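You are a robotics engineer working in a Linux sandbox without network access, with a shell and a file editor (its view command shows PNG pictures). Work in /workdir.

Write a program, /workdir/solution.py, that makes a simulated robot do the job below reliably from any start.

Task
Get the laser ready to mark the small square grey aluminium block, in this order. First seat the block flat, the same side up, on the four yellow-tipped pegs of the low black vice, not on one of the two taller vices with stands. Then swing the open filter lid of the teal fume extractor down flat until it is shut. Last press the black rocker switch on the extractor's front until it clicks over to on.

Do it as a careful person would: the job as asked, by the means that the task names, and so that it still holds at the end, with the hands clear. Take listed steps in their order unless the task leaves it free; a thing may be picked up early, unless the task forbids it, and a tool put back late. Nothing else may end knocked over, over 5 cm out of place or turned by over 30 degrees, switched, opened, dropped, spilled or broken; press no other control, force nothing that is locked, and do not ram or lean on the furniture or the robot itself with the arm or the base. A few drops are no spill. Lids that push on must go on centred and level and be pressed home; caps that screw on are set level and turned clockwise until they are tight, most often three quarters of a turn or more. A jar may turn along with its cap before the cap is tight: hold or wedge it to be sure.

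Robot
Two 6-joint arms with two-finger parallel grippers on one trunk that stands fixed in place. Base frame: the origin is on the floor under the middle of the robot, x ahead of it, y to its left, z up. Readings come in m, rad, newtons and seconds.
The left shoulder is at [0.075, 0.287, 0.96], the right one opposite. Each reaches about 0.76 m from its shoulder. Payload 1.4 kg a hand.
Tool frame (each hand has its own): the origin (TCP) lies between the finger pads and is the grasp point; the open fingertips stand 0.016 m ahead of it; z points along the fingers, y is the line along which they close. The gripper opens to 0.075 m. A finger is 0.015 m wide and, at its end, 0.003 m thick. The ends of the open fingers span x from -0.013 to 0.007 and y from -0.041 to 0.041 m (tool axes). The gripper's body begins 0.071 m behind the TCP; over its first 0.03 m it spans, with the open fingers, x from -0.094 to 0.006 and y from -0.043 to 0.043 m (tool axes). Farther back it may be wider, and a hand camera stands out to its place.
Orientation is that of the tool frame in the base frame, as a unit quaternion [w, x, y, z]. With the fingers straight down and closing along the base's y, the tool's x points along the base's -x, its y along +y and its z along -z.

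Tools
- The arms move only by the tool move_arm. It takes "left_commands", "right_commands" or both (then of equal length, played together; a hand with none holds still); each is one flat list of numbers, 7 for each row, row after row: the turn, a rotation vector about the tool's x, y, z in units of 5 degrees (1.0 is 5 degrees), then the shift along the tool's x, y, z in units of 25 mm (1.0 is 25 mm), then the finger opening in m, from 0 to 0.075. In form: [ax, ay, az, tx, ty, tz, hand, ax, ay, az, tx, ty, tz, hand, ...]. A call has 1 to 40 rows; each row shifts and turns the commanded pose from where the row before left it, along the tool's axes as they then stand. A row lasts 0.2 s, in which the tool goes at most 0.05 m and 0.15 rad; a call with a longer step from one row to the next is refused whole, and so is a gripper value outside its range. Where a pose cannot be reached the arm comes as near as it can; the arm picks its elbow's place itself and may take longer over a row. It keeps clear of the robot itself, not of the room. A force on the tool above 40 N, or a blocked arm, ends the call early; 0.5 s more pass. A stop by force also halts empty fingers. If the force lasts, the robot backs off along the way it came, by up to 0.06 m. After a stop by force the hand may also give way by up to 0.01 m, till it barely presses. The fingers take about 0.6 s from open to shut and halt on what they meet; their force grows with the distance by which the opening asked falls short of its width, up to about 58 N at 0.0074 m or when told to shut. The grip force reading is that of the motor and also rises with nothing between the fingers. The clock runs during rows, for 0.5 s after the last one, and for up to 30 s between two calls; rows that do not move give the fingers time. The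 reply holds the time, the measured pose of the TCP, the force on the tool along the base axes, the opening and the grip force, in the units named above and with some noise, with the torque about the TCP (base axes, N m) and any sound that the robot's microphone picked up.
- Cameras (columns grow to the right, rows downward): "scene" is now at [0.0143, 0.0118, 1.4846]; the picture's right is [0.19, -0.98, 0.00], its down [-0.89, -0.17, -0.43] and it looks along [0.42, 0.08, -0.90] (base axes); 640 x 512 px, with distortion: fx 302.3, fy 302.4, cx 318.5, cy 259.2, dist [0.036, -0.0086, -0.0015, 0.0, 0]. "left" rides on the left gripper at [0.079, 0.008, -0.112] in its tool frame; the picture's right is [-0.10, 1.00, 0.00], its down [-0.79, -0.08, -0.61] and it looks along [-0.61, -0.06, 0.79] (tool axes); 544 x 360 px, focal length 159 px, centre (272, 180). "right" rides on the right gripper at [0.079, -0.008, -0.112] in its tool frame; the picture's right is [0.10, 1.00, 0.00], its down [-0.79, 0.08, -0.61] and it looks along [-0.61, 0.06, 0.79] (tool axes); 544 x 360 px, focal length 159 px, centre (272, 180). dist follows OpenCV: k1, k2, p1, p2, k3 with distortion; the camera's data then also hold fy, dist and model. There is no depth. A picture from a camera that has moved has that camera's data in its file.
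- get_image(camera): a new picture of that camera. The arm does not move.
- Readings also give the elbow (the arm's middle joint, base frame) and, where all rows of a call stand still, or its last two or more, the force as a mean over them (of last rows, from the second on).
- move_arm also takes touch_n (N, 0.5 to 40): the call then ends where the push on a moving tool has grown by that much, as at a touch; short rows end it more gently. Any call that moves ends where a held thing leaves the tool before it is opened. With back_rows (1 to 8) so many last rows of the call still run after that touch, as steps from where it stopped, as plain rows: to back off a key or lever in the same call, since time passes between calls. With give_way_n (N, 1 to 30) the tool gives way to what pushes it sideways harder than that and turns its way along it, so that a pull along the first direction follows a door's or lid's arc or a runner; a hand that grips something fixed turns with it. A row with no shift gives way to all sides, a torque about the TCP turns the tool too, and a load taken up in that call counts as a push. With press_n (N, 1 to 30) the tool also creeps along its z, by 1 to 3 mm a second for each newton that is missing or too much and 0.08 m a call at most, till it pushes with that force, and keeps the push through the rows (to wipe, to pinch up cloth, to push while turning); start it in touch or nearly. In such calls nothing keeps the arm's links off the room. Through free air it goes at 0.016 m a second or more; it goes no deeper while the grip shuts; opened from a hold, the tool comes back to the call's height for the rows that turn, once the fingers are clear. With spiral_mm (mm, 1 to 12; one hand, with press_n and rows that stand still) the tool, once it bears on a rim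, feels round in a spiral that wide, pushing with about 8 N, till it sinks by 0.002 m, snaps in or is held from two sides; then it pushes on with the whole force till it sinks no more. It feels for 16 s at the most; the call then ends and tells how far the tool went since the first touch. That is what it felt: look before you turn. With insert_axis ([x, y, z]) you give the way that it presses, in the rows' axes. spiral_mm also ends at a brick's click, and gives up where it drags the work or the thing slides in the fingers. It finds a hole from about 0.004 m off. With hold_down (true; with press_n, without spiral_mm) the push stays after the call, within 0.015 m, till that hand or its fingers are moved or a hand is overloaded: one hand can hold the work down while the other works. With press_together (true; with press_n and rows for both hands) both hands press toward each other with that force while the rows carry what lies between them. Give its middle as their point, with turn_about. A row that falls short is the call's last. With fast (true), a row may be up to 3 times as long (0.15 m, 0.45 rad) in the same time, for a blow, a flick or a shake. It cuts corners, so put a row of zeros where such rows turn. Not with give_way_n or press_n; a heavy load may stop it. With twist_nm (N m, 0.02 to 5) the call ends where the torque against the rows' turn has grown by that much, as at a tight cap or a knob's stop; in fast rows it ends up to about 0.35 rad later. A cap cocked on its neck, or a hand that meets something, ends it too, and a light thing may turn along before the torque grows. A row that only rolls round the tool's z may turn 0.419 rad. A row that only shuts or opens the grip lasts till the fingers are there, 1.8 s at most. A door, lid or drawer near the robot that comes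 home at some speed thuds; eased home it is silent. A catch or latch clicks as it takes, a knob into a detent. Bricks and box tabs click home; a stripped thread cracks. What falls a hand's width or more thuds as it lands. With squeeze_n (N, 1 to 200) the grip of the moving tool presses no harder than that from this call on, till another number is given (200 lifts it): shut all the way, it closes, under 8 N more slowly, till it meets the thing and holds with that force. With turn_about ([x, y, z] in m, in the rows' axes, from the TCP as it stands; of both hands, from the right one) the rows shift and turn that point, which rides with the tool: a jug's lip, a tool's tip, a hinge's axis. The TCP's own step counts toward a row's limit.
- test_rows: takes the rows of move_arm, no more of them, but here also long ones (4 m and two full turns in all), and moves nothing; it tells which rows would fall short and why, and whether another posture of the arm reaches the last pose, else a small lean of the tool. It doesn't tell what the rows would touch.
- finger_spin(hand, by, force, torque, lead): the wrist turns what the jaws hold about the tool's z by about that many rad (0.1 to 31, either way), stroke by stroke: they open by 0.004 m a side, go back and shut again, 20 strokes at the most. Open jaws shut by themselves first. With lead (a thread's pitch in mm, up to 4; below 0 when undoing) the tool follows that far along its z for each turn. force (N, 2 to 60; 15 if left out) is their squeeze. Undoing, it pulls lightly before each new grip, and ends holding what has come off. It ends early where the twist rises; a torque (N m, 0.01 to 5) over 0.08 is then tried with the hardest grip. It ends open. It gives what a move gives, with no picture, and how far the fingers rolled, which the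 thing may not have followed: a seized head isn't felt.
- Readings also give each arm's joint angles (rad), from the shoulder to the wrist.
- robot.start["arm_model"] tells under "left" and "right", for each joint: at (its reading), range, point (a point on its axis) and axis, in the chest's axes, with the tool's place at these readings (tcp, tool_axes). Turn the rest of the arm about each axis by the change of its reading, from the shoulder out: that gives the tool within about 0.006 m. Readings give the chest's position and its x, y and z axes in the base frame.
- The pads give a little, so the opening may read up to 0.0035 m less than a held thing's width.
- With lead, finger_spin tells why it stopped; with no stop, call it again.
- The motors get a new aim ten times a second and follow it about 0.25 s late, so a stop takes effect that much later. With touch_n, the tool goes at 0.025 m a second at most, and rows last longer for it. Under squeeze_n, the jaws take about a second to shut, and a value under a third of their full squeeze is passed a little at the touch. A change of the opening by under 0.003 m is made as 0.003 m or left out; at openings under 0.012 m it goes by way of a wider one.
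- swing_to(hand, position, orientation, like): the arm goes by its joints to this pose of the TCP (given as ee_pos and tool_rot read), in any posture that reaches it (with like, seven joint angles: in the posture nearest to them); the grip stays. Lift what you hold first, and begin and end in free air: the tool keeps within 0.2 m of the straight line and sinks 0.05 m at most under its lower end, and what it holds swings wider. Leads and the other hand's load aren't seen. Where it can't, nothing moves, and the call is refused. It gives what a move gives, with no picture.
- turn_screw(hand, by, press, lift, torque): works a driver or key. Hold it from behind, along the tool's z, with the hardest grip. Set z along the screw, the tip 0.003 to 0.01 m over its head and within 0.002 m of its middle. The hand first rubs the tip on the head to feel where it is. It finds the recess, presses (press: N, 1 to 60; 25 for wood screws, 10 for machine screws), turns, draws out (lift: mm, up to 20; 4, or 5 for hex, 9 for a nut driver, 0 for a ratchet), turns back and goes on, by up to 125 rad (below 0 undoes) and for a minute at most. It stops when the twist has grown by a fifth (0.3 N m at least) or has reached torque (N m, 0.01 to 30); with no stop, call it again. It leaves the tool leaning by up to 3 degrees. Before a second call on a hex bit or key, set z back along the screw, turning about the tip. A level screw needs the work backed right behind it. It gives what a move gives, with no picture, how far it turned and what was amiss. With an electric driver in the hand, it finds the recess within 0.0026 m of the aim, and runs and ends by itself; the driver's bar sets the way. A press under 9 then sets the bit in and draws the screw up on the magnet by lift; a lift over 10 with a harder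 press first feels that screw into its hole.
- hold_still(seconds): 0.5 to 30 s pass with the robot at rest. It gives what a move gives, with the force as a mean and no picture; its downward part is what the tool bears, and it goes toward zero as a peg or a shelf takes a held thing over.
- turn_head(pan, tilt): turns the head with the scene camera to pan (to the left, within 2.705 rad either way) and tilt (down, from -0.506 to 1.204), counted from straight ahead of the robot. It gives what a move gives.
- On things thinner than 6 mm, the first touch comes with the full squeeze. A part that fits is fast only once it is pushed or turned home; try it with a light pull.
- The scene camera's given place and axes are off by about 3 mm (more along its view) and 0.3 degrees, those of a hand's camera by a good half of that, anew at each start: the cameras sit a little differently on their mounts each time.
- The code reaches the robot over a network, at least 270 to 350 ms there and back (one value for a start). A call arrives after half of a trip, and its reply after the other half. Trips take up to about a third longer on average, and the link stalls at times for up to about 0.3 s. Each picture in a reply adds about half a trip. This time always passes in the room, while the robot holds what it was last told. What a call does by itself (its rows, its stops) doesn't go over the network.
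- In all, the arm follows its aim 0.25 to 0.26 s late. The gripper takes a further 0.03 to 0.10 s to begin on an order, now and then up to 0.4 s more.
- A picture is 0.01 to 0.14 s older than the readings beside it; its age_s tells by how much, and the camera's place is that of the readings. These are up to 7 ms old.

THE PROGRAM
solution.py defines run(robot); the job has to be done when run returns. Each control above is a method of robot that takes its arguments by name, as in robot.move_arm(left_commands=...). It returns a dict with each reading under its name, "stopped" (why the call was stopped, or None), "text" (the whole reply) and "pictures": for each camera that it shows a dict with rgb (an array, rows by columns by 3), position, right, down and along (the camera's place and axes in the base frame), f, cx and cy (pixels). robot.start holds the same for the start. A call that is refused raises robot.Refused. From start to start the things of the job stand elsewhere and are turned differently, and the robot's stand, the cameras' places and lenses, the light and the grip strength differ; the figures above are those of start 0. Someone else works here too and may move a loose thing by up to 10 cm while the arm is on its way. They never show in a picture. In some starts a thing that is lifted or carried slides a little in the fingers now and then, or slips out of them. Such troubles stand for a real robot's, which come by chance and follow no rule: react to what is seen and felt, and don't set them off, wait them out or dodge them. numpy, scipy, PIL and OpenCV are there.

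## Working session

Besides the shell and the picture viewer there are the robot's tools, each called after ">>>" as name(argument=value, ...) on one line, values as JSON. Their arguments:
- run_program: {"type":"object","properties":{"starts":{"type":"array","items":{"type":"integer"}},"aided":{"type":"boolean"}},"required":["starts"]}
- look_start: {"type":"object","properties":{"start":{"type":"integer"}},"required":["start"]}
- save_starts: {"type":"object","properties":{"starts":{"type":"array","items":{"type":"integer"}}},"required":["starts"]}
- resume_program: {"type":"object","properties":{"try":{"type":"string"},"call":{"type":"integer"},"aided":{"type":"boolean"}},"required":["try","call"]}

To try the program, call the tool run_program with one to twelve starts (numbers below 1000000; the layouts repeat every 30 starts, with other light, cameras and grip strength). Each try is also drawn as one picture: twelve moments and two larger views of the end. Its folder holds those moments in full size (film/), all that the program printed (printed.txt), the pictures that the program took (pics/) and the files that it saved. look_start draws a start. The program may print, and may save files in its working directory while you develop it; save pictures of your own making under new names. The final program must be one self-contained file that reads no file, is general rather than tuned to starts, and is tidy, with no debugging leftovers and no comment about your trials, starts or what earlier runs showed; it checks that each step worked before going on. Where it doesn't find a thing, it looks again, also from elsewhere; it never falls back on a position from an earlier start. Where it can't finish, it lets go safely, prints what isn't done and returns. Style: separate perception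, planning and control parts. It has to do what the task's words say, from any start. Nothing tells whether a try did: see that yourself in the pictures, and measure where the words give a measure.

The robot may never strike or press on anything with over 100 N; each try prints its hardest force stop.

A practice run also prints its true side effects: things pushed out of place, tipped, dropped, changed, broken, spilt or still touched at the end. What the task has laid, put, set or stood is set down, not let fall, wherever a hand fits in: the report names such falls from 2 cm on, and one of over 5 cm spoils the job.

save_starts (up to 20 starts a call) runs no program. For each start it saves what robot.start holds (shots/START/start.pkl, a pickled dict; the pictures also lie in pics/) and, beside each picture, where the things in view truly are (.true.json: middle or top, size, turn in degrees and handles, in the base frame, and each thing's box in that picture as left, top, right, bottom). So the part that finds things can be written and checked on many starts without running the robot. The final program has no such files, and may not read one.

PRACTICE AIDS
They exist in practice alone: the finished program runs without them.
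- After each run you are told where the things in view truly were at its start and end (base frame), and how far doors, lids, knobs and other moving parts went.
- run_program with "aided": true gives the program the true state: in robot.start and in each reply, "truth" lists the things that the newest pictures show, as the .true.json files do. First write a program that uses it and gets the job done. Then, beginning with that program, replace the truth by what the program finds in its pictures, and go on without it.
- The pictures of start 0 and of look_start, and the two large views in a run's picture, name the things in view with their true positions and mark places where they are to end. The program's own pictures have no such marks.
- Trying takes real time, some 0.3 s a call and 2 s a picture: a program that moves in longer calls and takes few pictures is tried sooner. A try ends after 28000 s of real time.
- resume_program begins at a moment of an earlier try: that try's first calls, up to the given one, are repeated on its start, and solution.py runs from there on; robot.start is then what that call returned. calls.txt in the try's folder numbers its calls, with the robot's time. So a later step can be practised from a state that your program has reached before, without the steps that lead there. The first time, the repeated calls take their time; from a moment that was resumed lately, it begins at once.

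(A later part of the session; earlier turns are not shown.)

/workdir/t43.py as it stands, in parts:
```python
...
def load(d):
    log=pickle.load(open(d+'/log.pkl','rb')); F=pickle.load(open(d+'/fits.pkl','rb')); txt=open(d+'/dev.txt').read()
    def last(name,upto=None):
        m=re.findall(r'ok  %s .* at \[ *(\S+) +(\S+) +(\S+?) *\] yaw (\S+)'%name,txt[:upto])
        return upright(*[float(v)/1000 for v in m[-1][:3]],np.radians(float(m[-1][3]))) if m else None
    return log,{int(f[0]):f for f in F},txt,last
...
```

>>> run_program(starts=[445916,482541,188510,953846,885562,174413])

```text
start 445916: the program ran to its end; ended at 217 s after 156 calls; force stops 0; side effects: none; picture: runs/029_start445916/film.png
truly, at the start (base frame, m): aluminium block middle [0.453, 0.397, 0.76], turned -88.0 degrees; flat peg vice pegs top [0.47, 0.274, 0.824], turned -90.0 degrees; extractor filter lid middle [0.62, -0.201, 0.854], turned to 80.0 degrees (shut 0.0, open 88.0); extractor switch middle [0.576, -0.113, 0.804], turned to -12.0 degrees (shut -12.0, open 12.0); flat peg vice screw middle [0.47, 0.227, 0.802], turned to 0.0 degrees (shut 0.0, open 360.0); flat peg vice jaw middle [0.47, 0.254, 0.811], slid to -0.0 (shut -0.018, open 0.002); mouse click button middle [0.486, -0.127, 0.775], slid to -0.0 (shut 0.0, open 0.001); mouse menu button middle [0.483, -0.104, 0.775], slid to -0.0 (shut 0.0, open 0.001); flat peg vice middle [0.47, 0.272, 0.811], turned -90.0 degrees; key strap middle [0.544, -0.247, 1.098]; laser key middle [0.522, -0.3, 1.113], turned to -0.0 degrees (shut 0.0, open 90.0); wireless mouse middle [0.503, -0.114, 0.767], turned -83.0 degrees; wooden stick middle [0.489, -0.032, 0.753], turned -90.0 degrees; long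 hex key middle [0.504, -0.047, 0.752], turned -90.0 degrees; white backing tile middle [0.542, 0.206, 0.78], turned -90.0 degrees; tray side clamp middle [0.541, 0.359, 0.976], slid to 0.0 (shut 0.0, open 0.064)
truly, at the end (base frame, m): aluminium block middle [0.471, 0.272, 0.848], turned -89.0 degrees; flat peg vice pegs top [0.47, 0.274, 0.824], turned -90.0 degrees; extractor filter lid middle [0.623, -0.167, 0.831], turned to -0.0 degrees (shut 0.0, open 88.0); extractor switch middle [0.576, -0.113, 0.806], turned to 12.0 degrees (shut -12.0, open 12.0); laser key middle [0.522, -0.3, 1.113], turned to -0.0 degrees (shut 0.0, open 90.0); key strap middle [0.544, -0.247, 1.098]; emergency stop middle [0.519, -0.355, 1.116], slid to 0.0 (shut 0.0, open 0.007); tray side clamp middle [0.541, 0.359, 0.976], slid to 0.0 (shut 0.0, open 0.064); white plastic block middle [0.431, 0.518, 0.757], turned -90.0 degrees; stop screw middle [0.438, 0.322, 0.779], turned -90.0 degrees; laser source button middle [0.535, -0.414, 1.117], slid to -0.0 (shut 0.0, open 0.003); mouse click button middle [0.486, -0.127, 0.775], slid to -0.0 (shut 0.0, open 0.001); mouse wheel middle [0.479, -0.117, 0.772], turned to -0.0 degrees (shut 0.0, open 360.0); lens locker door middle [0.506, 0.567, 0.827], turned to 0.0 degrees (shut 0.0, open 100.0); mouse menu button middle [0.483, -0.104, 0.775], slid to -0.0 (shut 0.0, open 0.001); flat peg vice middle [0.47, 0.272, 0.811], turned -90.0 degrees
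truly, parts that move: extractor filter lid turns from 0 (shut) to 88 (open) degrees: 80 at the start, -0 to 80 on the way, -0 at the end; extractor switch turns from -12 (shut) to 12 (open) degrees: -12 at the start, -12 to 12 on the way, 12 at the end; flat peg vice screw turns from 0 (shut) to 360 (open) degrees: 0 at the start, 0 to 0 on the way, 0 at the end; flat peg vice jaw slides from -18 (shut) to 2 (open) mm: -0 at the start, -0 to -0 on the way, -0 at the end; mouse click button slides from 0 (shut) to 1 (open) mm: -0 at the start, -0 to -0 on the way, -0 at the end; mouse menu button slides from 0 (shut) to 1 (open) mm: -0 at the start, -0 to -0 on the way, -0 at the end; laser key turns from 0 (shut) to 90 (open) degrees: -0 at the start, -0 to -0 on the way, -0 at the end; tray side clamp slides from 0 (shut) to 64 (open) mm: 0 at the start, 0 to 0 on the way, 0 at the end
The block is seated, the lid is shut and the extractor is on.

start 482541: the program ran to its end; ended at 227 s after 156 calls; force stops 0; side effects: none; picture: runs/029_start482541/film.png
truly, at the start (base frame, m): aluminium block middle [0.371, 0.393, 0.76], turned 133.0 degrees; flat peg vice pegs top [0.42, 0.224, 0.824], turned -90.0 degrees; extractor filter lid middle [0.57, -0.251, 0.854], turned to 80.0 degrees (shut 0.0, open 88.0); extractor switch middle [0.526, -0.163, 0.804], turned to -12.0 degrees (shut -12.0, open 12.0); mouse menu button middle [0.433, -0.154, 0.775], slid to -0.0 (shut 0.0, open 0.001); mouse click button middle [0.436, -0.177, 0.775], slid to -0.0 (shut 0.0, open 0.001); stop screw middle [0.362, -0.013, 0.779], turned -90.0 degrees; tray side clamp middle [0.491, 0.309, 0.976], slid to 0.0 (shut 0.0, open 0.064); white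 plastic block middle [0.381, 0.468, 0.757], turned -90.0 degrees; lens locker door middle [0.456, 0.517, 0.827], turned to 0.0 degrees (shut 0.0, open 100.0); wireless mouse middle [0.453, -0.164, 0.767], turned -83.0 degrees; key strap middle [0.494, -0.297, 1.098]; laptop tray middle [0.532, 0.512, 0.985], turned to -0.0 degrees (shut 0.0, open 40.0); wooden stick middle [0.439, -0.082, 0.753], turned -90.0 degrees; long hex key middle [0.454, -0.097, 0.752], turned -90.0 degrees; short hex key middle [0.467, -0.102, 0.752], turned -90.0 degrees
truly, at the end (base frame, m): aluminium block middle [0.42, 0.223, 0.848], turned 90.0 degrees; flat peg vice pegs top [0.42, 0.224, 0.824], turned -90.0 degrees; extractor filter lid middle [0.573, -0.217, 0.831], turned to -0.0 degrees (shut 0.0, open 88.0); extractor switch middle [0.526, -0.163, 0.806], turned to 12.0 degrees (shut -12.0, open 12.0); key strap middle [0.494, -0.297, 1.098]; laser key middle [0.472, -0.35, 1.113], turned to -0.0 degrees (shut 0.0, open 90.0); tray side clamp middle [0.491, 0.309, 0.976], slid to 0.0 (shut 0.0, open 0.064); emergency stop middle [0.469, -0.405, 1.116], slid to 0.0 (shut 0.0, open 0.007); laptop tray middle [0.532, 0.512, 0.985], turned to -0.0 degrees (shut 0.0, open 40.0); lens locker door middle [0.456, 0.517, 0.827], turned to 0.0 degrees (shut 0.0, open 100.0); mouse click button middle [0.436, -0.177, 0.775], slid to -0.0 (shut 0.0, open 0.001); white plastic block middle [0.381, 0.468, 0.757], turned -90.0 degrees; mouse wheel middle [0.429, -0.167, 0.772], turned to -0.0 degrees (shut 0.0, open 360.0); mouse menu button middle [0.433, -0.154, 0.775], slid to -0.0 (shut 0.0, open 0.001); wireless mouse middle [0.453, -0.164, 0.767], turned -83.0 degrees; spare key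 middle [0.531, -0.312, 1.174], turned -91.0 degrees
truly, parts that move: extractor filter lid turns from 0 (shut) to 88 (open) degrees: 80 at the start, -0 to 80 on the way, -0 at the end; extractor switch turns from -12 (shut) to 12 (open) degrees: -12 at the start, -12 to 12 on the way, 12 at the end; mouse menu button slides from 0 (shut) to 1 (open) mm: -0 at the start, -0 to -0 on the way, -0 at the end; mouse click button slides from 0 (shut) to 1 (open) mm: -0 at the start, -0 to -0 on the way, -0 at the end; tray side clamp slides from 0 (shut) to 64 (open) mm: 0 at the start, 0 to 0 on the way, 0 at the end; lens locker door turns from 0 (shut) to 100 (open) degrees: 0 at the start, 0 to 0 on the way, 0 at the end; laptop tray turns from 0 (shut) to 40 (open) degrees: -0 at the start, -0 to -0 on the way, -0 at the end; laser key turns from 0 (shut) to 90 (open) degrees: -0 at the start, -0 to -0 on the way, -0 at the end
The block is seated, the lid is shut and the extractor is on.

start 188510: the program ran to its end; ended at 223 s after 157 calls; force stops 0; side effects: none; picture: runs/029_start188510/film.png
truly, at the start (base frame, m): aluminium block middle [0.425, 0.334, 0.76], turned -120.0 degrees; flat peg vice pegs top [0.47, 0.224, 0.824], turned -90.0 degrees; extractor filter lid middle [0.62, -0.251, 0.854], turned to 80.0 degrees (shut 0.0, open 88.0); extractor switch middle [0.576, -0.163, 0.804], turned to -12.0 degrees (shut -12.0, open 12.0); key strap middle [0.544, -0.297, 1.098]; laser key middle [0.522, -0.35, 1.113], turned to -0.0 degrees (shut 0.0, open 90.0); mouse click button middle [0.486, -0.177, 0.775], slid to -0.0 (shut 0.0, open 0.001); mouse menu button middle [0.483, -0.154, 0.775], slid to -0.0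 (shut 0.0, open 0.001); wireless mouse middle [0.503, -0.164, 0.767], turned -83.0 degrees; long hex key middle [0.504, -0.097, 0.752], turned -90.0 degrees; wooden stick middle [0.489, -0.082, 0.753], turned -90.0 degrees; spare key middle [0.581, -0.312, 1.174], turned -91.0 degrees; short hex key middle [0.517, -0.102, 0.752], turned -90.0 degrees; flat peg vice screw middle [0.47, 0.177, 0.802], turned to 0.0 degrees (shut 0.0, open 360.0); flat peg vice jaw middle [0.47, 0.204, 0.811], slid to -0.0 (shut -0.018, open 0.002); laser source button middle [0.535, -0.464, 1.117], slid to -0.0 (shut 0.0, open 0.003)
truly, at the end (base frame, m): aluminium block middle [0.47, 0.222, 0.848], turned -90.0 degrees; flat peg vice pegs top [0.47, 0.224, 0.824], turned -90.0 degrees; extractor filter lid middle [0.623, -0.217, 0.831], turned to -0.0 degrees (shut 0.0, open 88.0); extractor switch middle [0.577, -0.162, 0.806], turned to 12.0 degrees (shut -12.0, open 12.0); key strap middle [0.544, -0.297, 1.098]; laser key middle [0.522, -0.35, 1.113], turned to -0.0 degrees (shut 0.0, open 90.0); emergency stop middle [0.519, -0.405, 1.116], slid to 0.0 (shut 0.0, open 0.007); mouse click button middle [0.486, -0.177, 0.775], slid to -0.0 (shut 0.0, open 0.001); tray side clamp middle [0.541, 0.309, 0.976], slid to 0.0 (shut 0.0, open 0.064); white plastic block middle [0.431, 0.468, 0.757], turned -90.0 degrees; mouse wheel middle [0.479, -0.167, 0.772], turned to -0.0 degrees (shut 0.0, open 360.0); lens locker door middle [0.506, 0.517, 0.827], turned to 0.0 degrees (shut 0.0, open 100.0); mouse menu button middle [0.483, -0.154, 0.775], slid to -0.0 (shut 0.0, open 0.001); laptop tray middle [0.582, 0.512, 0.985], turned to -0.0 degrees (shut 0.0, open 40.0); wireless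 mouse middle [0.503, -0.164, 0.767], turned -83.0 degrees; stop screw middle [0.438, 0.272, 0.779], turned -90.0 degrees
truly, parts that move: extractor filter lid turns from 0 (shut) to 88 (open) degrees: 80 at the start, -0 to 80 on the way, -0 at the end; extractor switch turns from -12 (shut) to 12 (open) degrees: -12 at the start, -12 to 12 on the way, 12 at the end; laser key turns from 0 (shut) to 90 (open) degrees: -0 at the start, -0 to -0 on the way, -0 at the end; mouse click button slides from 0 (shut) to 1 (open) mm: -0 at the start, -0 to -0 on the way, -0 at the end; mouse menu button slides from 0 (shut) to 1 (open) mm: -0 at the start, -0 to -0 on the way, -0 at the end; flat peg vice screw turns from 0 (shut) to 360 (open) degrees: 0 at the start, 0 to 0 on the way, 0 at the end; flat peg vice jaw slides from -18 (shut) to 2 (open) mm: -0 at the start, -0 to -0 on the way, -0 at the end; laser source button slides from 0 (shut) to 3 (open) mm: -0 at the start, -0 to -0 on the way, -0 at the end
The block is seated, the lid is shut and the extractor is on.

start 953846: the program ran to its end; ended at 229 s after 159 calls; force stops 0; side effects: none; picture: runs/029_start953846/film.png
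truly, at the start (base frame, m): aluminium block middle [0.453, 0.397, 0.76], turned -88.0 degrees; flat peg vice pegs top [0.47, 0.274, 0.824], turned -90.0 degrees; extractor filter lid middle [0.62, -0.201, 0.854], turned to 80.0 degrees (shut 0.0, open 88.0); extractor switch middle [0.576, -0.113, 0.804], turned to -12.0 degrees (shut -12.0, open 12.0); flat peg vice screw middle [0.47, 0.227, 0.802], turned to 0.0 degrees (shut 0.0, open 360.0); flat peg vice jaw middle [0.47, 0.254, 0.811], slid to -0.0 (shut -0.018, open 0.002); mouse click button middle [0.486, -0.127, 0.775], slid to -0.0 (shut 0.0, open 0.001); mouse menu button middle [0.483, -0.104, 0.775], slid to -0.0 (shut 0.0, open 0.001); key strap middle [0.544, -0.247, 1.098]; flat peg vice middle [0.47, 0.272, 0.811], turned -90.0 degrees; wireless mouse middle [0.503, -0.114, 0.767], turned -83.0 degrees; wooden stick middle [0.489, -0.032, 0.753], turned -90.0 degrees; white backing tile middle [0.542, 0.206, 0.78], turned -90.0 degrees; long hex key middle [0.504, -0.047, 0.752], turned -90.0 degrees; emergency stop middle [0.519, -0.355, 1.116], slid to 0.0 (shut 0.0, open 0.007); tray side clamp middle [0.541, 0.359, 0.976], slid to 0.0 (shut 0.0, open 0.064)
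truly, at the end (base frame, m): aluminium block middle [0.469, 0.272, 0.848], turned -90.0 degrees; flat peg vice pegs top [0.47, 0.274, 0.824], turned -90.0 degrees; extractor filter lid middle [0.623, -0.167, 0.831], turned to -0.0 degrees (shut 0.0, open 88.0); extractor switch middle [0.576, -0.113, 0.806], turned to 12.0 degrees (shut -12.0, open 12.0); laser key middle [0.522, -0.3, 1.113], turned to -0.0 degrees (shut 0.0, open 90.0); key strap middle [0.544, -0.247, 1.098]; emergency stop middle [0.519, -0.355, 1.116], slid to 0.0 (shut 0.0, open 0.007); tray side clamp middle [0.541, 0.359, 0.976], slid to 0.0 (shut 0.0, open 0.064); stop screw middle [0.438, 0.322, 0.779], turned -90.0 degrees; white plastic block middle [0.431, 0.518, 0.757], turned -90.0 degrees; laser source button middle [0.535, -0.414, 1.117], slid to -0.0 (shut 0.0, open 0.003); mouse click button middle [0.486, -0.127, 0.775], slid to -0.0 (shut 0.0, open 0.001); lens locker door middle [0.506, 0.567, 0.827], turned to 0.0 degrees (shut 0.0, open 100.0); mouse wheel middle [0.479, -0.117, 0.772], turned to -0.0 degrees (shut 0.0, open 360.0); mouse menu button middle [0.483, -0.104, 0.775], slid to -0.0 (shut 0.0, open 0.001); flat peg vice middle [0.47, 0.272, 0.811], turned -90.0 degrees
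truly, parts that move: extractor filter lid turns from 0 (shut) to 88 (open) degrees: 80 at the start, -0 to 80 on the way, -0 at the end; extractor switch turns from -12 (shut) to 12 (open) degrees: -12 at the start, -12 to 12 on the way, 12 at the end; flat peg vice screw turns from 0 (shut) to 360 (open) degrees: 0 at the start, 0 to 0 on the way, -0 at the end; flat peg vice jaw slides from -18 (shut) to 2 (open) mm: -0 at the start, -0 to -0 on the way, 0 at the end; mouse click button slides from 0 (shut) to 1 (open) mm: -0 at the start, -0 to -0 on the way, -0 at the end; mouse menu button slides from 0 (shut) to 1 (open) mm: -0 at the start, -0 to -0 on the way, -0 at the end; emergency stop slides from 0 (shut) to 7 (open) mm: 0 at the start, 0 to 0 on the way, 0 at the end; tray side clamp slides from 0 (shut) to 64 (open) mm: 0 at the start, 0 to 0 on the way, 0 at the end
The block is seated, the lid is shut and the extractor is on.

start 885562: the program ran to its end; ended at 216 s after 155 calls; force stops 0; side effects: none; picture: runs/029_start885562/film.png
truly, at the start (base frame, m): aluminium block middle [0.387, 0.423, 0.76], turned -134.0 degrees; flat peg vice pegs top [0.42, 0.274, 0.824], turned -90.0 degrees; extractor filter lid middle [0.57, -0.201, 0.854], turned to 80.0 degrees (shut 0.0, open 88.0); lens cap middle [0.472, 0.179, 1.09], turned -90.0 degrees; flat peg vice screw middle [0.42, 0.227, 0.802], turned to 0.0 degrees (shut 0.0, open 360.0); flat peg vice jaw middle [0.42, 0.254, 0.811], slid to -0.0 (shut -0.018, open 0.002); flat peg vice middle [0.42, 0.272, 0.811], turned -90.0 degrees; white backing tile middle [0.492, 0.206, 0.78], turned -90.0 degrees; mouse menu button middle [0.433, -0.104, 0.775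], slid to -0.0 (shut 0.0, open 0.001); mouse click button middle [0.436, -0.127, 0.775], slid to -0.0 (shut 0.0, open 0.001); tray side clamp middle [0.491, 0.359, 0.976], slid to 0.0 (shut 0.0, open 0.064); key strap middle [0.494, -0.247, 1.098]; wooden stick middle [0.439, -0.032, 0.753], turned -90.0 degrees; laser key middle [0.472, -0.3, 1.113], turned to -0.0 degrees (shut 0.0, open 90.0); wireless mouse middle [0.453, -0.114, 0.767], turned -83.0 degrees; long hex key middle [0.454, -0.047, 0.752], turned -90.0 degrees
truly, at the end (base frame, m): aluminium block middle [0.42, 0.274, 0.848], turned -90.0 degrees; flat peg vice pegs top [0.42, 0.274, 0.824], turned -90.0 degrees; extractor filter lid middle [0.573, -0.167, 0.831], turned to -0.0 degrees (shut 0.0, open 88.0); extractor switch middle [0.526, -0.112, 0.806], turned to 12.0 degrees (shut -12.0, open 12.0); laser key middle [0.472, -0.3, 1.113], turned to -0.0 degrees (shut 0.0, open 90.0); key strap middle [0.494, -0.247, 1.098]; emergency stop middle [0.469, -0.355, 1.116], slid to 0.0 (shut 0.0, open 0.007); laser source button middle [0.485, -0.414, 1.117], slid to -0.0 (shut 0.0, open 0.003); mouse click button middle [0.436, -0.127, 0.775], slid to -0.0 (shut 0.0, open 0.001); tray side clamp middle [0.491, 0.359, 0.976], slid to 0.0 (shut 0.0, open 0.064); spare key middle [0.531, -0.262, 1.174], turned -91.0 degrees; mouse wheel middle [0.429, -0.117, 0.772], turned to -0.0 degrees (shut 0.0, open 360.0); mouse menu button middle [0.433, -0.104, 0.775], slid to -0.0 (shut 0.0, open 0.001); white plastic block middle [0.381, 0.518, 0.757], turned -90.0 degrees; sheet clamp bar middle [0.528, -0.372, 1.166], turned -92.0 degrees; wireless mouse middle [0.453, -0.114, 0.767], turned -83.0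 degrees
truly, parts that move: extractor filter lid turns from 0 (shut) to 88 (open) degrees: 80 at the start, -0 to 80 on the way, -0 at the end; flat peg vice screw turns from 0 (shut) to 360 (open) degrees: 0 at the start, 0 to 0 on the way, 0 at the end; flat peg vice jaw slides from -18 (shut) to 2 (open) mm: -0 at the start, -0 to -0 on the way, -0 at the end; mouse menu button slides from 0 (shut) to 1 (open) mm: -0 at the start, -0 to -0 on the way, -0 at the end; mouse click button slides from 0 (shut) to 1 (open) mm: -0 at the start, -0 to -0 on the way, -0 at the end; tray side clamp slides from 0 (shut) to 64 (open) mm: 0 at the start, 0 to 0 on the way, 0 at the end; laser key turns from 0 (shut) to 90 (open) degrees: -0 at the start, -0 to -0 on the way, -0 at the end; laptop tray turns from 0 (shut) to 40 (open) degrees: -0 at the start, -0 to -0 on the way, -0 at the end
The block is seated, the lid is shut and the extractor is on.

start 174413: the program ran to its end; ended at 217 s after 150 calls; force stops 0; side effects: none; picture: runs/029_start174413/film.png
truly, at the start (base frame, m): aluminium block middle [0.497, 0.356, 0.76], turned -65.0 degrees; flat peg vice pegs top [0.47, 0.224, 0.824], turned -90.0 degrees; extractor filter lid middle [0.62, -0.251, 0.854], turned to 80.0 degrees (shut 0.0, open 88.0); extractor switch middle [0.576, -0.163, 0.804], turned to -12.0 degrees (shut -12.0, open 12.0); white plastic block middle [0.431, 0.468, 0.757], turned -90.0 degrees; lens locker door middle [0.506, 0.517, 0.827], turned to 0.0 degrees (shut 0.0, open 100.0); key strap middle [0.544, -0.297, 1.098]; tray side clamp middle [0.541, 0.309, 0.976], slid to 0.0 (shut 0.0, open 0.064); laser key middle [0.522, -0.35, 1.113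], turned to -0.0 degrees (shut 0.0, open 90.0); laptop tray middle [0.582, 0.512, 0.985], turned to -0.0 degrees (shut 0.0, open 40.0); mouse menu button middle [0.483, -0.154, 0.775], slid to -0.0 (shut 0.0, open 0.001); mouse click button middle [0.486, -0.177, 0.775], slid to -0.0 (shut 0.0, open 0.001); flat peg vice middle [0.47, 0.222, 0.811], turned -90.0 degrees; emergency stop middle [0.519, -0.405, 1.116], slid to 0.0 (shut 0.0, open 0.007); flat peg vice jaw middle [0.47, 0.204, 0.811], slid to -0.0 (shut -0.018, open 0.002); wireless mouse middle [0.503, -0.164, 0.767], turned -83.0 degrees
truly, at the end (base frame, m): aluminium block middle [0.472, 0.223, 0.848], turned -90.0 degrees; flat peg vice pegs top [0.47, 0.224, 0.824], turned -90.0 degrees; extractor filter lid middle [0.623, -0.217, 0.831], turned to -0.0 degrees (shut 0.0, open 88.0); extractor switch middle [0.577, -0.162, 0.806], turned to 11.9 degrees (shut -12.0, open 12.0); key strap middle [0.544, -0.297, 1.098]; laser key middle [0.522, -0.35, 1.113], turned to -0.0 degrees (shut 0.0, open 90.0); emergency stop middle [0.519, -0.405, 1.116], slid to 0.0 (shut 0.0, open 0.007); white plastic block middle [0.431, 0.468, 0.757], turned -90.0 degrees; tray side clamp middle [0.541, 0.309, 0.976], slid to 0.0 (shut 0.0, open 0.064); mouse click button middle [0.486, -0.177, 0.775], slid to -0.0 (shut 0.0, open 0.001); lens locker door middle [0.506, 0.517, 0.827], turned to 0.0 degrees (shut 0.0, open 100.0); mouse wheel middle [0.479, -0.167, 0.772], turned to -0.0 degrees (shut 0.0, open 360.0); mouse menu button middle [0.483, -0.154, 0.775], slid to -0.0 (shut 0.0, open 0.001); laptop tray middle [0.582, 0.512, 0.985], turned to -0.0 degrees (shut 0.0, open 40.0); wireless mouse middle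 [0.503, -0.164, 0.767], turned -83.0 degrees; stop screw middle [0.438, 0.272, 0.779], turned -90.0 degrees
truly, parts that move: extractor filter lid turns from 0 (shut) to 88 (open) degrees: 80 at the start, -0 to 80 on the way, -0 at the end; extractor switch turns from -12 (shut) to 12 (open) degrees: -12 at the start, -12 to 11.9 on the way, 11.9 at the end; lens locker door turns from 0 (shut) to 100 (open) degrees: 0 at the start, 0 to 0 on the way, 0 at the end; tray side clamp slides from 0 (shut) to 64 (open) mm: 0 at the start, 0 to 0 on the way, 0 at the end; laser key turns from 0 (shut) to 90 (open) degrees: -0 at the start, -0 to -0 on the way, -0 at the end; laptop tray turns from 0 (shut) to 40 (open) degrees: -0 at the start, -0 to -0 on the way, -0 at the end; mouse menu button slides from 0 (shut) to 1 (open) mm: -0 at the start, -0 to -0 on the way, -0 at the end; mouse click button slides from 0 (shut) to 1 (open) mm: -0 at the start, -0 to -0 on the way, -0 at the end
The block is seated, the lid is shut and the extractor is on.
```

```bash
cd /workdir && ls runs/029_start445916; head -8 runs/029_start445916/calls.txt | cut -c1-200; echo; grep -i -E "left the tool|stopped|thud" runs/028_start100/calls.txt | cut -c1-220; echo ---; for d in runs/029_*; do echo $d $(grep -c -i -E "left the tool|stopped|thud" $d/calls.txt) $(ls $d/pics/*.png | wc -l); done; cmp solution.py cand_029.py && echo same
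```

```text
calls.txt
film
film.png
pics
printed.txt
solution.py
1 1.3 s turn_head
2 1.6 s get_image
3 7.6 s move_arm
4 10.0 s move_arm
5 11.5 s turn_head
6 11.8 s get_image
7 14.6 s turn_head
8 14.9 s get_image

---
runs/029_start174413 0 27
runs/029_start188510 0 27
runs/029_start445916 0 27
runs/029_start482541 0 27
runs/029_start885562 0 27
runs/029_start953846 0 27
same
```

>>> run_program(starts=[60014,60028,60010,60009,60002,60019])

```text
start 60014: the program ran to its end; ended at 275 s after 184 calls; force stops 0; side effects: none; picture: runs/030_start60014/film.png
truly, at the start (base frame, m): aluminium block middle [0.653, -0.05, 0.76], turned 149.0 degrees; flat peg vice pegs top [0.491, -0.103, 0.824], turned -135.0 degrees; extractor filter lid middle [0.261, -0.545, 0.854], turned to 80.0 degrees (shut 0.0, open 88.0); extractor switch middle [0.292, -0.451, 0.804], turned to -12.0 degrees (shut -12.0, open 12.0); extractor hose middle [0.364, -0.513, 0.902], turned to 0.0 degrees (shut -25.0, open 22.0); grey used filter middle [0.298, -0.527, 0.791], turned -140.0 degrees; mouse click button middle [0.218, -0.398, 0.775], slid to -0.0 (shut 0.0, open 0.001); mouse menu button middle [0.233, -0.38, 0.775], slid to -0.0 (shut 0.0, open 0.001); fume extractor middle [0.357, -0.529, 0.792], turned -140.0 degrees; wireless mouse middle [0.24, -0.401, 0.767], turned -128.0 degrees; mouse wheel middle [0.221, -0.386, 0.772], turned to -0.0 degrees (shut 0.0, open 360.0); long hex key middle [0.288, -0.354, 0.752], turned -135.0 degrees; wooden stick middle [0.288, -0.333, 0.753], turned -135.0 degrees; glasses case lid middle [0.503, -0.454, 0.821], turned to -0.0 degrees (shut 0.0, open 95.0); stop screw middle [0.301, -0.247, 0.779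], turned -135.0 degrees; emergency stop middle [0.081, -0.583, 1.116], slid to 0.0 (shut 0.0, open 0.007)
truly, at the end (base frame, m): aluminium block middle [0.49, -0.104, 0.848], turned 137.0 degrees; flat peg vice pegs top [0.491, -0.103, 0.824], turned -135.0 degrees; extractor filter lid middle [0.287, -0.523, 0.831], turned to -0.0 degrees (shut 0.0, open 88.0); extractor switch middle [0.292, -0.451, 0.806], turned to 12.0 degrees (shut -12.0, open 12.0); extractor hose middle [0.364, -0.513, 0.902], turned to -0.0 degrees (shut -25.0, open 22.0); key strap middle [0.175, -0.523, 1.098]; fume extractor middle [0.357, -0.529, 0.792], turned -140.0 degrees; spare key middle [0.19, -0.56, 1.174], turned -135.0 degrees; mouse menu button middle [0.233, -0.38, 0.775], slid to -0.0 (shut 0.0, open 0.001); mouse click button middle [0.218, -0.398, 0.775], slid to -0.0 (shut 0.0, open 0.001); wireless mouse middle [0.24, -0.401, 0.767], turned -128.0 degrees; mouse wheel middle [0.221, -0.386, 0.772], turned to -0.0 degrees (shut 0.0, open 360.0); short hex key middle [0.293, -0.367, 0.752], turned -135.0 degrees; long hex key middle [0.288, -0.354, 0.752], turned -135.0 degrees; wooden stick middle [0.288, -0.333, 0.753], turned -135.0 degrees; glasses case lid middle [0.503, -0.454, 0.821], turned to -0.0 degrees (shut 0.0, open 95.0)
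truly, parts that move: extractor filter lid turns from 0 (shut) to 88 (open) degrees: 80 at the start, -0 to 80 on the way, -0 at the end; extractor switch turns from -12 (shut) to 12 (open) degrees: -12 at the start, -12 to 12 on the way, 12 at the end; extractor hose turns from -25 (shut) to 22 (open) degrees: 0 at the start, 0 to 0 on the way, -0 at the end; mouse click button slides from 0 (shut) to 1 (open) mm: -0 at the start, -0 to -0 on the way, -0 at the end; mouse menu button slides from 0 (shut) to 1 (open) mm: -0 at the start, -0 to -0 on the way, -0 at the end; mouse wheel turns from 0 (shut) to 360 (open) degrees: -0 at the start, -0 to -0 on the way, -0 at the end; glasses case lid turns from 0 (shut) to 95 (open) degrees: -0 at the start, -0 to -0 on the way, -0 at the end; emergency stop slides from 0 (shut) to 7 (open) mm: 0 at the start, 0 to 0 on the way, 0 at the end
The block is seated, the lid is shut and the extractor is on.

start 60028: the program ran to its end; ended at 283 s after 175 calls; force stops 0; side effects: none; picture: runs/030_start60028/film.png
truly, at the start (base frame, m): aluminium block middle [0.579, -0.183, 0.76], turned -52.0 degrees; flat peg vice pegs top [0.455, -0.209, 0.824], turned -135.0 degrees; extractor filter lid middle [0.225, -0.651, 0.854], turned to 80.0 degrees (shut 0.0, open 88.0); extractor switch middle [0.257, -0.557, 0.804], turned to -12.0 degrees (shut -12.0, open 12.0); flat peg vice screw middle [0.422, -0.243, 0.802], turned to 0.0 degrees (shut 0.0, open 360.0); flat peg vice jaw middle [0.441, -0.223, 0.811], slid to -0.0 (shut -0.018, open 0.002); wooden stick middle [0.253, -0.439, 0.753], turned -135.0 degrees; flat peg vice middle [0.454, -0.211, 0.811], turned -135.0 degrees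; long hex key middle [0.252, -0.46, 0.752], turned -135.0 degrees; pale blue plastic mat middle [0.424, -0.299, 0.751], turned -135.0 degrees; white backing tile middle [0.458, -0.308, 0.78], turned -135.0 degrees; mouse menu button middle [0.198, -0.486, 0.775], slid to -0.0 (shut 0.0, open 0.001); mouse wheel middle [0.186, -0.492, 0.772], turned to -0.0 degrees (shut 0.0, open 360.0); short hex key middle [0.258, -0.473, 0.752], turned -135.0 degrees; mouse click button middle [0.183, -0.504, 0.775], slid to -0.0 (shut 0.0, open 0.001); wireless mouse middle [0.205, -0.507, 0.767], turned -128.0 degrees
truly, at the end (base frame, m): aluminium block middle [0.457, -0.211, 0.848], turned -44.0 degrees; flat peg vice pegs top [0.455, -0.209, 0.824], turned -135.0 degrees; extractor filter lid middle [0.252, -0.629, 0.831], turned to -0.0 degrees (shut 0.0, open 88.0); extractor switch middle [0.257, -0.558, 0.806], turned to 12.0 degrees (shut -12.0, open 12.0); extractor hose middle [0.329, -0.619, 0.902], turned to 0.0 degrees (shut -25.0, open 22.0); key strap middle [0.14, -0.629, 1.098]; mouse menu button middle [0.198, -0.486, 0.775], slid to -0.0 (shut 0.0, open 0.001); mouse click button middle [0.183, -0.504, 0.775], slid to -0.0 (shut 0.0, open 0.001); mouse wheel middle [0.186, -0.492, 0.772], turned to -0.0 degrees (shut 0.0, open 360.0); stop screw middle [0.283, -0.372, 0.779], turned -135.0 degrees; stop screw middle [0.265, -0.354, 0.779], turned -135.0 degrees; wireless mouse middle [0.205, -0.507, 0.767], turned -128.0 degrees; wooden stick middle [0.253, -0.439, 0.753], turned -135.0 degrees; long hex key middle [0.252, -0.46, 0.752], turned -135.0 degrees; lens cap middle [0.425, -0.313, 1.09], turned -135.0 degrees; short hex key middle [0.258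, -0.473, 0.752], turned -135.0 degrees
truly, parts that move: extractor filter lid turns from 0 (shut) to 88 (open) degrees: 80 at the start, -0 to 80 on the way, -0 at the end; extractor switch turns from -12 (shut) to 12 (open) degrees: -12 at the start, -12 to 12 on the way, 12 at the end; flat peg vice screw turns from 0 (shut) to 360 (open) degrees: 0 at the start, 0 to 0 on the way, -0 at the end; flat peg vice jaw slides from -18 (shut) to 2 (open) mm: -0 at the start, -0 to -0 on the way, 0 at the end; mouse menu button slides from 0 (shut) to 1 (open) mm: -0 at the start, -0 to -0 on the way, -0 at the end; mouse wheel turns from 0 (shut) to 360 (open) degrees: -0 at the start, -0 to -0 on the way, -0 at the end; mouse click button slides from 0 (shut) to 1 (open) mm: -0 at the start, -0 to -0 on the way, -0 at the end; laser key turns from 0 (shut) to 90 (open) degrees: -0 at the start, -0 to -0 on the way, -0 at the end
The block is seated, the lid is shut and the extractor is on.

start 60010: the program ran to its end; ended at 219 s after 154 calls; force stops 0; side effects: none; picture: runs/030_start60010/film.png
truly, at the start (base frame, m): aluminium block middle [0.366, 0.314, 0.76], turned 180.0 degrees; flat peg vice pegs top [0.37, 0.174, 0.824], turned -90.0 degrees; extractor filter lid middle [0.52, -0.301, 0.854], turned to 80.0 degrees (shut 0.0, open 88.0); extractor switch middle [0.476, -0.213, 0.804], turned to -12.0 degrees (shut -12.0, open 12.0); lens cap middle [0.422, 0.079, 1.09], turned -90.0 degrees; flat peg vice screw middle [0.37, 0.127, 0.802], turned to 0.0 degrees (shut 0.0, open 360.0); flat peg vice jaw middle [0.37, 0.154, 0.811], slid to -0.0 (shut -0.018, open 0.002); key strap middle [0.444, -0.346, 1.098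]; flat peg vice middle [0.37, 0.172, 0.811], turned -90.0 degrees; laser key middle [0.422, -0.4, 1.113], turned to -0.0 degrees (shut 0.0, open 90.0); tray side clamp middle [0.441, 0.259, 0.976], slid to 0.0 (shut 0.0, open 0.064); white backing tile middle [0.442, 0.106, 0.78], turned -90.0 degrees; mouse menu button middle [0.383, -0.204, 0.775], slid to -0.0 (shut 0.0, open 0.001); mouse click button middle [0.386, -0.227, 0.775], slid to -0.0 (shut 0.0, open 0.001); wireless mouse middle [0.403, -0.214, 0.767], turned -83.0 degrees; spare key middle [0.481, -0.362, 1.174], turned -91.0 degrees
truly, at the end (base frame, m): aluminium block middle [0.371, 0.173, 0.848], turned -180.0 degrees; flat peg vice pegs top [0.37, 0.174, 0.824], turned -90.0 degrees; extractor filter lid middle [0.523, -0.267, 0.831], turned to -0.0 degrees (shut 0.0, open 88.0); extractor switch middle [0.476, -0.213, 0.806], turned to 12.0 degrees (shut -12.0, open 12.0); tray side clamp middle [0.441, 0.259, 0.976], slid to 0.0 (shut 0.0, open 0.064); key strap middle [0.444, -0.346, 1.098]; laser key middle [0.422, -0.4, 1.113], turned to -0.0 degrees (shut 0.0, open 90.0); emergency stop middle [0.419, -0.455, 1.116], slid to 0.0 (shut 0.0, open 0.007); laptop tray middle [0.482, 0.462, 0.985], turned to -0.0 degrees (shut 0.0, open 40.0); lens cap middle [0.422, 0.079, 1.09], turned -90.0 degrees; laser source button middle [0.435, -0.514, 1.117], slid to -0.0 (shut 0.0, open 0.003); mouse click button middle [0.386, -0.227, 0.775], slid to -0.0 (shut 0.0, open 0.001); spare key middle [0.481, -0.362, 1.174], turned -91.0 degrees; mouse wheel middle [0.379, -0.217, 0.772], turned to -0.0 degrees (shut 0.0, open 360.0); mouse menu button middle [0.383, -0.204, 0.775], slid to -0.0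 (shut 0.0, open 0.001); wireless mouse middle [0.403, -0.214, 0.767], turned -83.0 degrees
truly, parts that move: extractor filter lid turns from 0 (shut) to 88 (open) degrees: 80 at the start, -0 to 80 on the way, -0 at the end; extractor switch turns from -12 (shut) to 12 (open) degrees: -12 at the start, -12 to 12 on the way, 12 at the end; flat peg vice screw turns from 0 (shut) to 360 (open) degrees: 0 at the start, 0 to 0 on the way, -0 at the end; flat peg vice jaw slides from -18 (shut) to 2 (open) mm: -0 at the start, -0 to -0 on the way, 0 at the end; laser key turns from 0 (shut) to 90 (open) degrees: -0 at the start, -0 to -0 on the way, -0 at the end; tray side clamp slides from 0 (shut) to 64 (open) mm: 0 at the start, 0 to 0 on the way, 0 at the end; mouse menu button slides from 0 (shut) to 1 (open) mm: -0 at the start, -0 to -0 on the way, -0 at the end; mouse click button slides from 0 (shut) to 1 (open) mm: -0 at the start, -0 to -0 on the way, -0 at the end
The block is seated, the lid is shut and the extractor is on.

start 60009: the program ran to its end; ended at 225 s after 150 calls; force stops 0; side effects: none; picture: runs/030_start60009/film.png
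truly, at the start (base frame, m): aluminium block middle [0.519, 0.314, 0.76], turned 78.0 degrees; flat peg vice pegs top [0.47, 0.174, 0.824], turned -90.0 degrees; extractor filter lid middle [0.62, -0.301, 0.854], turned to 80.0 degrees (shut 0.0, open 88.0); white plastic block middle [0.431, 0.418, 0.757], turned -90.0 degrees; lens locker door middle [0.506, 0.467, 0.827], turned to 0.0 degrees (shut 0.0, open 100.0); laptop tray middle [0.582, 0.462, 0.985], turned to -0.0 degrees (shut 0.0, open 40.0); tray side clamp middle [0.541, 0.259, 0.976], slid to 0.0 (shut 0.0, open 0.064); key strap middle [0.544, -0.347, 1.098]; mouse menu button middle [0.483, -0.204, 0.775], slid to -0.0 (shut 0.0, open 0.001); mouse click button middle [0.486, -0.227, 0.775], slid to -0.0 (shut 0.0, open 0.001); laser key middle [0.522, -0.4, 1.113], turned to -0.0 degrees (shut 0.0, open 90.0); aluminium lens locker middle [0.573, 0.454, 0.831], turned -90.0 degrees; flat peg vice middle [0.47, 0.172, 0.811], turned -90.0 degrees; tray side clamp middle [0.541, 0.665, 0.976], slid to 0.0 (shut 0.0, open 0.064); wireless mouse middle [0.503, -0.214, 0.767], turned -83.0 degrees; wooden stick middle [0.489, -0.132, 0.753], turned -90.0 degrees
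truly, at the end (base frame, m): aluminium block middle [0.469, 0.174, 0.848], turned 91.0 degrees; flat peg vice pegs top [0.47, 0.174, 0.824], turned -90.0 degrees; extractor filter lid middle [0.623, -0.267, 0.831], turned to -0.0 degrees (shut 0.0, open 88.0); extractor switch middle [0.576, -0.213, 0.806], turned to 12.0 degrees (shut -12.0, open 12.0); key strap middle [0.544, -0.347, 1.098]; laser key middle [0.522, -0.4, 1.113], turned to -0.0 degrees (shut 0.0, open 90.0); tray side clamp middle [0.541, 0.259, 0.976], slid to 0.0 (shut 0.0, open 0.064); lens locker door middle [0.506, 0.467, 0.827], turned to 0.0 degrees (shut 0.0, open 100.0); white plastic block middle [0.431, 0.418, 0.757], turned -90.0 degrees; mouse click button middle [0.486, -0.227, 0.775], slid to -0.0 (shut 0.0, open 0.001); laptop tray middle [0.582, 0.462, 0.985], turned to -0.0 degrees (shut 0.0, open 40.0); emergency stop middle [0.519, -0.455, 1.116], slid to 0.0 (shut 0.0, open 0.007); mouse wheel middle [0.479, -0.217, 0.772], turned to -0.0 degrees (shut 0.0, open 360.0); mouse menu button middle [0.483, -0.204, 0.775], slid to -0.0 (shut 0.0, open 0.001); wireless mouse middle [0.503, -0.214, 0.767], turned -83.0 degrees; stop screw middle [0.438, 0.222, 0.779], turned -90.0 degrees
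truly, parts that move: extractor filter lid turns from 0 (shut) to 88 (open) degrees: 80 at the start, -0 to 80 on the way, -0 at the end; lens locker door turns from 0 (shut) to 100 (open) degrees: 0 at the start, 0 to 0 on the way, 0 at the end; laptop tray turns from 0 (shut) to 40 (open) degrees: -0 at the start, -0 to -0 on the way, -0 at the end; tray side clamp slides from 0 (shut) to 64 (open) mm: 0 at the start, 0 to 0 on the way, 0 at the end; mouse menu button slides from 0 (shut) to 1 (open) mm: -0 at the start, -0 to -0 on the way, -0 at the end; mouse click button slides from 0 (shut) to 1 (open) mm: -0 at the start, -0 to -0 on the way, -0 at the end; laser key turns from 0 (shut) to 90 (open) degrees: -0 at the start, -0 to -0 on the way, -0 at the end; emergency stop slides from 0 (shut) to 7 (open) mm: 0 at the start, 0 to 0 on the way, 0 at the end
The block is seated, the lid is shut and the extractor is on.

start 60002: the program ran to its end; ended at 249 s after 186 calls; force stops 0; side effects: none; picture: runs/030_start60002/film.png
truly, at the start (base frame, m): aluminium block middle [0.507, 0.371, 0.76], turned 6.0 degrees; flat peg vice pegs top [0.47, 0.224, 0.824], turned -90.0 degrees; extractor filter lid middle [0.62, -0.251, 0.854], turned to 80.0 degrees (shut 0.0, open 88.0); extractor switch middle [0.576, -0.163, 0.804], turned to -12.0 degrees (shut -12.0, open 12.0); white plastic block middle [0.431, 0.468, 0.757], turned -90.0 degrees; mouse menu button middle [0.483, -0.154, 0.775], slid to -0.0 (shut 0.0, open 0.001); mouse click button middle [0.486, -0.177, 0.775], slid to -0.0 (shut 0.0, open 0.001); lens locker door middle [0.506, 0.517, 0.827], turned to 0.0 degrees (shut 0.0, open 100.0); tray side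 clamp middle [0.541, 0.309, 0.976], slid to 0.0 (shut 0.0, open 0.064); wireless mouse middle [0.503, -0.164, 0.767], turned -83.0 degrees; key strap middle [0.544, -0.297, 1.098]; wooden stick middle [0.489, -0.082, 0.753], turned -90.0 degrees; long hex key middle [0.504, -0.097, 0.752], turned -90.0 degrees; laptop tray middle [0.582, 0.512, 0.985], turned to -0.0 degrees (shut 0.0, open 40.0); short hex key middle [0.517, -0.102, 0.752], turned -90.0 degrees; laser key middle [0.522, -0.35, 1.113], turned to -0.0 degrees (shut 0.0, open 90.0)
truly, at the end (base frame, m): aluminium block middle [0.473, 0.222, 0.848], turned 0.0 degrees; flat peg vice pegs top [0.47, 0.224, 0.824], turned -90.0 degrees; extractor filter lid middle [0.623, -0.217, 0.831], turned to -0.0 degrees (shut 0.0, open 88.0); extractor switch middle [0.576, -0.163, 0.806], turned to 12.0 degrees (shut -12.0, open 12.0); tray side clamp middle [0.541, 0.309, 0.976], slid to 0.0 (shut 0.0, open 0.064); key strap middle [0.544, -0.297, 1.098]; laser key middle [0.522, -0.35, 1.113], turned to -0.0 degrees (shut 0.0, open 90.0); emergency stop middle [0.519, -0.405, 1.116], slid to 0.0 (shut 0.0, open 0.007); white plastic block middle [0.431, 0.468, 0.757], turned -90.0 degrees; mouse click button middle [0.486, -0.177, 0.775], slid to -0.0 (shut 0.0, open 0.001); stop screw middle [0.438, 0.272, 0.779], turned -90.0 degrees; lens locker door middle [0.506, 0.517, 0.827], turned to 0.0 degrees (shut 0.0, open 100.0); mouse wheel middle [0.479, -0.167, 0.772], turned to -0.0 degrees (shut 0.0, open 360.0); mouse menu button middle [0.483, -0.154, 0.775], slid to -0.0 (shut 0.0, open 0.001); laptop tray middle [0.582, 0.512, 0.985], turned to -0.0 degrees (shut 0.0, open 40.0); flat peg vice middle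 [0.47, 0.222, 0.811], turned -90.0 degrees
truly, parts that move: extractor filter lid turns from 0 (shut) to 88 (open) degrees: 80 at the start, -0 to 80 on the way, -0 at the end; extractor switch turns from -12 (shut) to 12 (open) degrees: -12 at the start, -12 to 12 on the way, 12 at the end; mouse menu button slides from 0 (shut) to 1 (open) mm: -0 at the start, -0 to -0 on the way, -0 at the end; mouse click button slides from 0 (shut) to 1 (open) mm: -0 at the start, -0 to -0 on the way, -0 at the end; lens locker door turns from 0 (shut) to 100 (open) degrees: 0 at the start, 0 to 0 on the way, 0 at the end; tray side clamp slides from 0 (shut) to 64 (open) mm: 0 at the start, 0 to 0 on the way, 0 at the end; laptop tray turns from 0 (shut) to 40 (open) degrees: -0 at the start, -0 to -0 on the way, -0 at the end; laser key turns from 0 (shut) to 90 (open) degrees: -0 at the start, -0 to -0 on the way, -0 at the end
The block is seated, the lid is shut and the extractor is on.

start 60019: the program ran to its end; ended at 218 s after 146 calls; force stops 0; side effects: none; picture: runs/030_start60019/film.png
truly, at the start (base frame, m): aluminium block middle [0.458, 0.349, 0.76], turned -164.0 degrees; flat peg vice pegs top [0.42, 0.224, 0.824], turned -90.0 degrees; extractor filter lid middle [0.57, -0.251, 0.854], turned to 80.0 degrees (shut 0.0, open 88.0); extractor switch middle [0.526, -0.163, 0.804], turned to -12.0 degrees (shut -12.0, open 12.0); mouse menu button middle [0.433, -0.154, 0.775], slid to -0.0 (shut 0.0, open 0.001); white plastic block middle [0.381, 0.468, 0.757], turned -90.0 degrees; mouse click button middle [0.436, -0.177, 0.775], slid to -0.0 (shut 0.0, open 0.001); tray side clamp middle [0.491, 0.309, 0.976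], slid to 0.0 (shut 0.0, open 0.064); lens locker door middle [0.456, 0.517, 0.827], turned to 0.0 degrees (shut 0.0, open 100.0); key strap middle [0.494, -0.297, 1.098]; laptop tray middle [0.532, 0.512, 0.985], turned to -0.0 degrees (shut 0.0, open 40.0); wireless mouse middle [0.453, -0.164, 0.767], turned -83.0 degrees; wooden stick middle [0.439, -0.082, 0.753], turned -90.0 degrees; long hex key middle [0.454, -0.097, 0.752], turned -90.0 degrees; short hex key middle [0.467, -0.102, 0.752], turned -90.0 degrees; laser key middle [0.472, -0.35, 1.113], turned to -0.0 degrees (shut 0.0, open 90.0)
truly, at the end (base frame, m): aluminium block middle [0.421, 0.223, 0.848], turned -179.0 degrees; flat peg vice pegs top [0.42, 0.224, 0.824], turned -90.0 degrees; extractor filter lid middle [0.573, -0.217, 0.831], turned to -0.0 degrees (shut 0.0, open 88.0); extractor switch middle [0.526, -0.163, 0.806], turned to 12.0 degrees (shut -12.0, open 12.0); key strap middle [0.494, -0.297, 1.098]; laser key middle [0.472, -0.35, 1.113], turned to -0.0 degrees (shut 0.0, open 90.0); emergency stop middle [0.469, -0.405, 1.116], slid to 0.0 (shut 0.0, open 0.007); mouse click button middle [0.436, -0.177, 0.775], slid to -0.0 (shut 0.0, open 0.001); tray side clamp middle [0.491, 0.309, 0.976], slid to 0.0 (shut 0.0, open 0.064); mouse wheel middle [0.429, -0.167, 0.772], turned to -0.0 degrees (shut 0.0, open 360.0); mouse menu button middle [0.433, -0.154, 0.775], slid to -0.0 (shut 0.0, open 0.001); wireless mouse middle [0.453, -0.164, 0.767], turned -83.0 degrees; white plastic block middle [0.381, 0.468, 0.757], turned -90.0 degrees; spare key middle [0.531, -0.312, 1.174], turned -91.0 degrees; lens locker door middle [0.456, 0.517, 0.827], turned to 0.0 degrees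 (shut 0.0, open 100.0); stop screw middle [0.388, 0.272, 0.779], turned -90.0 degrees
truly, parts that move: extractor filter lid turns from 0 (shut) to 88 (open) degrees: 80 at the start, -0 to 80 on the way, -0 at the end; extractor switch turns from -12 (shut) to 12 (open) degrees: -12 at the start, -12 to 12 on the way, 12 at the end; mouse menu button slides from 0 (shut) to 1 (open) mm: -0 at the start, -0 to -0 on the way, -0 at the end; mouse click button slides from 0 (shut) to 1 (open) mm: -0 at the start, -0 to -0 on the way, -0 at the end; tray side clamp slides from 0 (shut) to 64 (open) mm: 0 at the start, 0 to 0 on the way, 0 at the end; lens locker door turns from 0 (shut) to 100 (open) degrees: 0 at the start, 0 to 0 on the way, 0 at the end; laptop tray turns from 0 (shut) to 40 (open) degrees: -0 at the start, -0 to -0 on the way, -0 at the end; laser key turns from 0 (shut) to 90 (open) degrees: -0 at the start, -0 to -0 on the way, -0 at the end
The block is seated, the lid is shut and the extractor is on.
```

```bash
cd /workdir && for d in runs/028_start100 runs/029_* runs/030_*; do echo "$d hold_still: $(grep hold_still $d/calls.txt | tr '\n' ';') pics $(ls $d/pics/*.png | wc -l)"; done; for s in 60002 60014 60028; do ls runs/030_start$s/pics/*.png | xargs -n1 basename | sed 's/.png//' | tr '\n' ' '; echo; done
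```

```text
runs/028_start100 hold_still: 39 53.4 s hold_still; pics 31
runs/029_start174413 hold_still:  pics 27
runs/029_start188510 hold_still:  pics 27
runs/029_start445916 hold_still:  pics 27
runs/029_start482541 hold_still:  pics 27
runs/029_start885562 hold_still:  pics 27
runs/029_start953846 hold_still:  pics 27
runs/030_start60002 hold_still: 45 59.1 s hold_still; pics 33
runs/030_start60009 hold_still:  pics 27
runs/030_start60010 hold_still:  pics 27
runs/030_start60014 hold_still:  pics 34
runs/030_start60019 hold_still:  pics 27
runs/030_start60028 hold_still:  pics 31
000_left 000_right 000_scene 002_scene 007_scene 009_scene 011_scene 014_left 016_left 026_left 035_left 051_left 057_left 060_left 062_left 072_left 080_left 095_left 098_left 110_left 116_left 122_left 127_left 131_right 134_right 142_right 161_right 163_right 172_right 188_right 191_right 198_right 217_scene 
000_left 000_right 000_scene 002_scene 007_scene 009_scene 011_scene 013_scene 016_left 018_left 031_left 040_left 056_left 059_left 066_left 072_left 078_left 083_left 088_right 092_right 100_right 114_right 117_right 124_right 137_right 140_right 147_right 162_right 164_right 173_right 188_right 190_right 199_right 215_scene 
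000_left 000_right 000_scene 002_scene 007_scene 009_scene 011_scene 013_scene 017_right 020_right 032_right 039_right 056_right 058_right 068_right 074_right 080_right 085_right 090_right 095_right 104_right 116_right 119_right 126_right 150_right 153_right 160_right 176_right 180_right 187_right 204_scene 
```

```bash
cd /workdir && sed -n 28,52p runs/030_start60002/calls.txt | tr '\n' ';'; python - <<'E'
import cv2, numpy as np, glob, os, json
d='runs/030_start60002/pics/'
ims=[]
for n in ['026_left','035_left','051_left','057_left','060_left','062_left']:
    im=cv2.imread(d+n+'.png'); cv2.putText(im,n,(5,20),0,0.7,(0,255,255),2); ims.append(im)
    j=json.load(open(d+n+'.json')); print(n,j.get('position'))
cv2.imwrite('v/a.png',np.vstack([np.hstack(ims[:3]),np.hstack(ims[3:])]))
ims=[]
for r in sorted(glob.glob('runs/029_*')+glob.glob('runs/030_*')):
    fs=sorted(glob.glob(r+'/pics/*.png'))
    # last close look at the seated block
    hand='right' if r.endswith('60028') else 'left'
    c=[f for f in fs if hand in os.path.basename(f)]
    f=c[-1] if hand=='left' else [x for x in c if '090' in x][0]
    im=cv2.imread(f)[60:260,172:372]; im=cv2.resize(im,None,fx=1.6,fy=1.6,interpolation=cv2.INTER_CUBIC)
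    cv2.putText(im,r.split('start')[1],(5,20),0,0.6,(0,255,255),2); ims.append(im)
cv2.imwrite('v/b.png',np.vstack([np.hstack(ims[i:i+4]) for i in (0,4,8)]))
E
```

```text
28 39.4 s move_arm;29 40.4 s move_arm;30 40.7 s get_image;31 42.6 s move_arm;32 43.6 s move_arm;33 44.7 s move_arm;34 45.7 s move_arm;35 46.7 s move_arm;36 47.9 s move_arm;37 48.9 s move_arm;38 50.0 s move_arm;39 51.0 s move_arm;40 52.0 s move_arm;41 53.0 s move_arm;42 54.0 s move_arm;43 54.4 s get_image;44 57.5 s move_arm;45 59.1 s hold_still;46 61.0 s move_arm;47 63.4 s move_arm;48 63.8 s get_image;49 66.8 s move_arm;50 67.2 s get_image;51 69.8 s move_arm;52 70.1 s get_image;026_left [0.3502, 0.3531, 0.7779]
035_left [0.366, 0.3535, 0.7607]
051_left [0.3373, 0.3519, 0.7959]
057_left [0.2776, 0.3652, 0.9118]
060_left [0.2643, 0.3975, 0.9154]
062_left [0.271, 0.3999, 0.8493]
```

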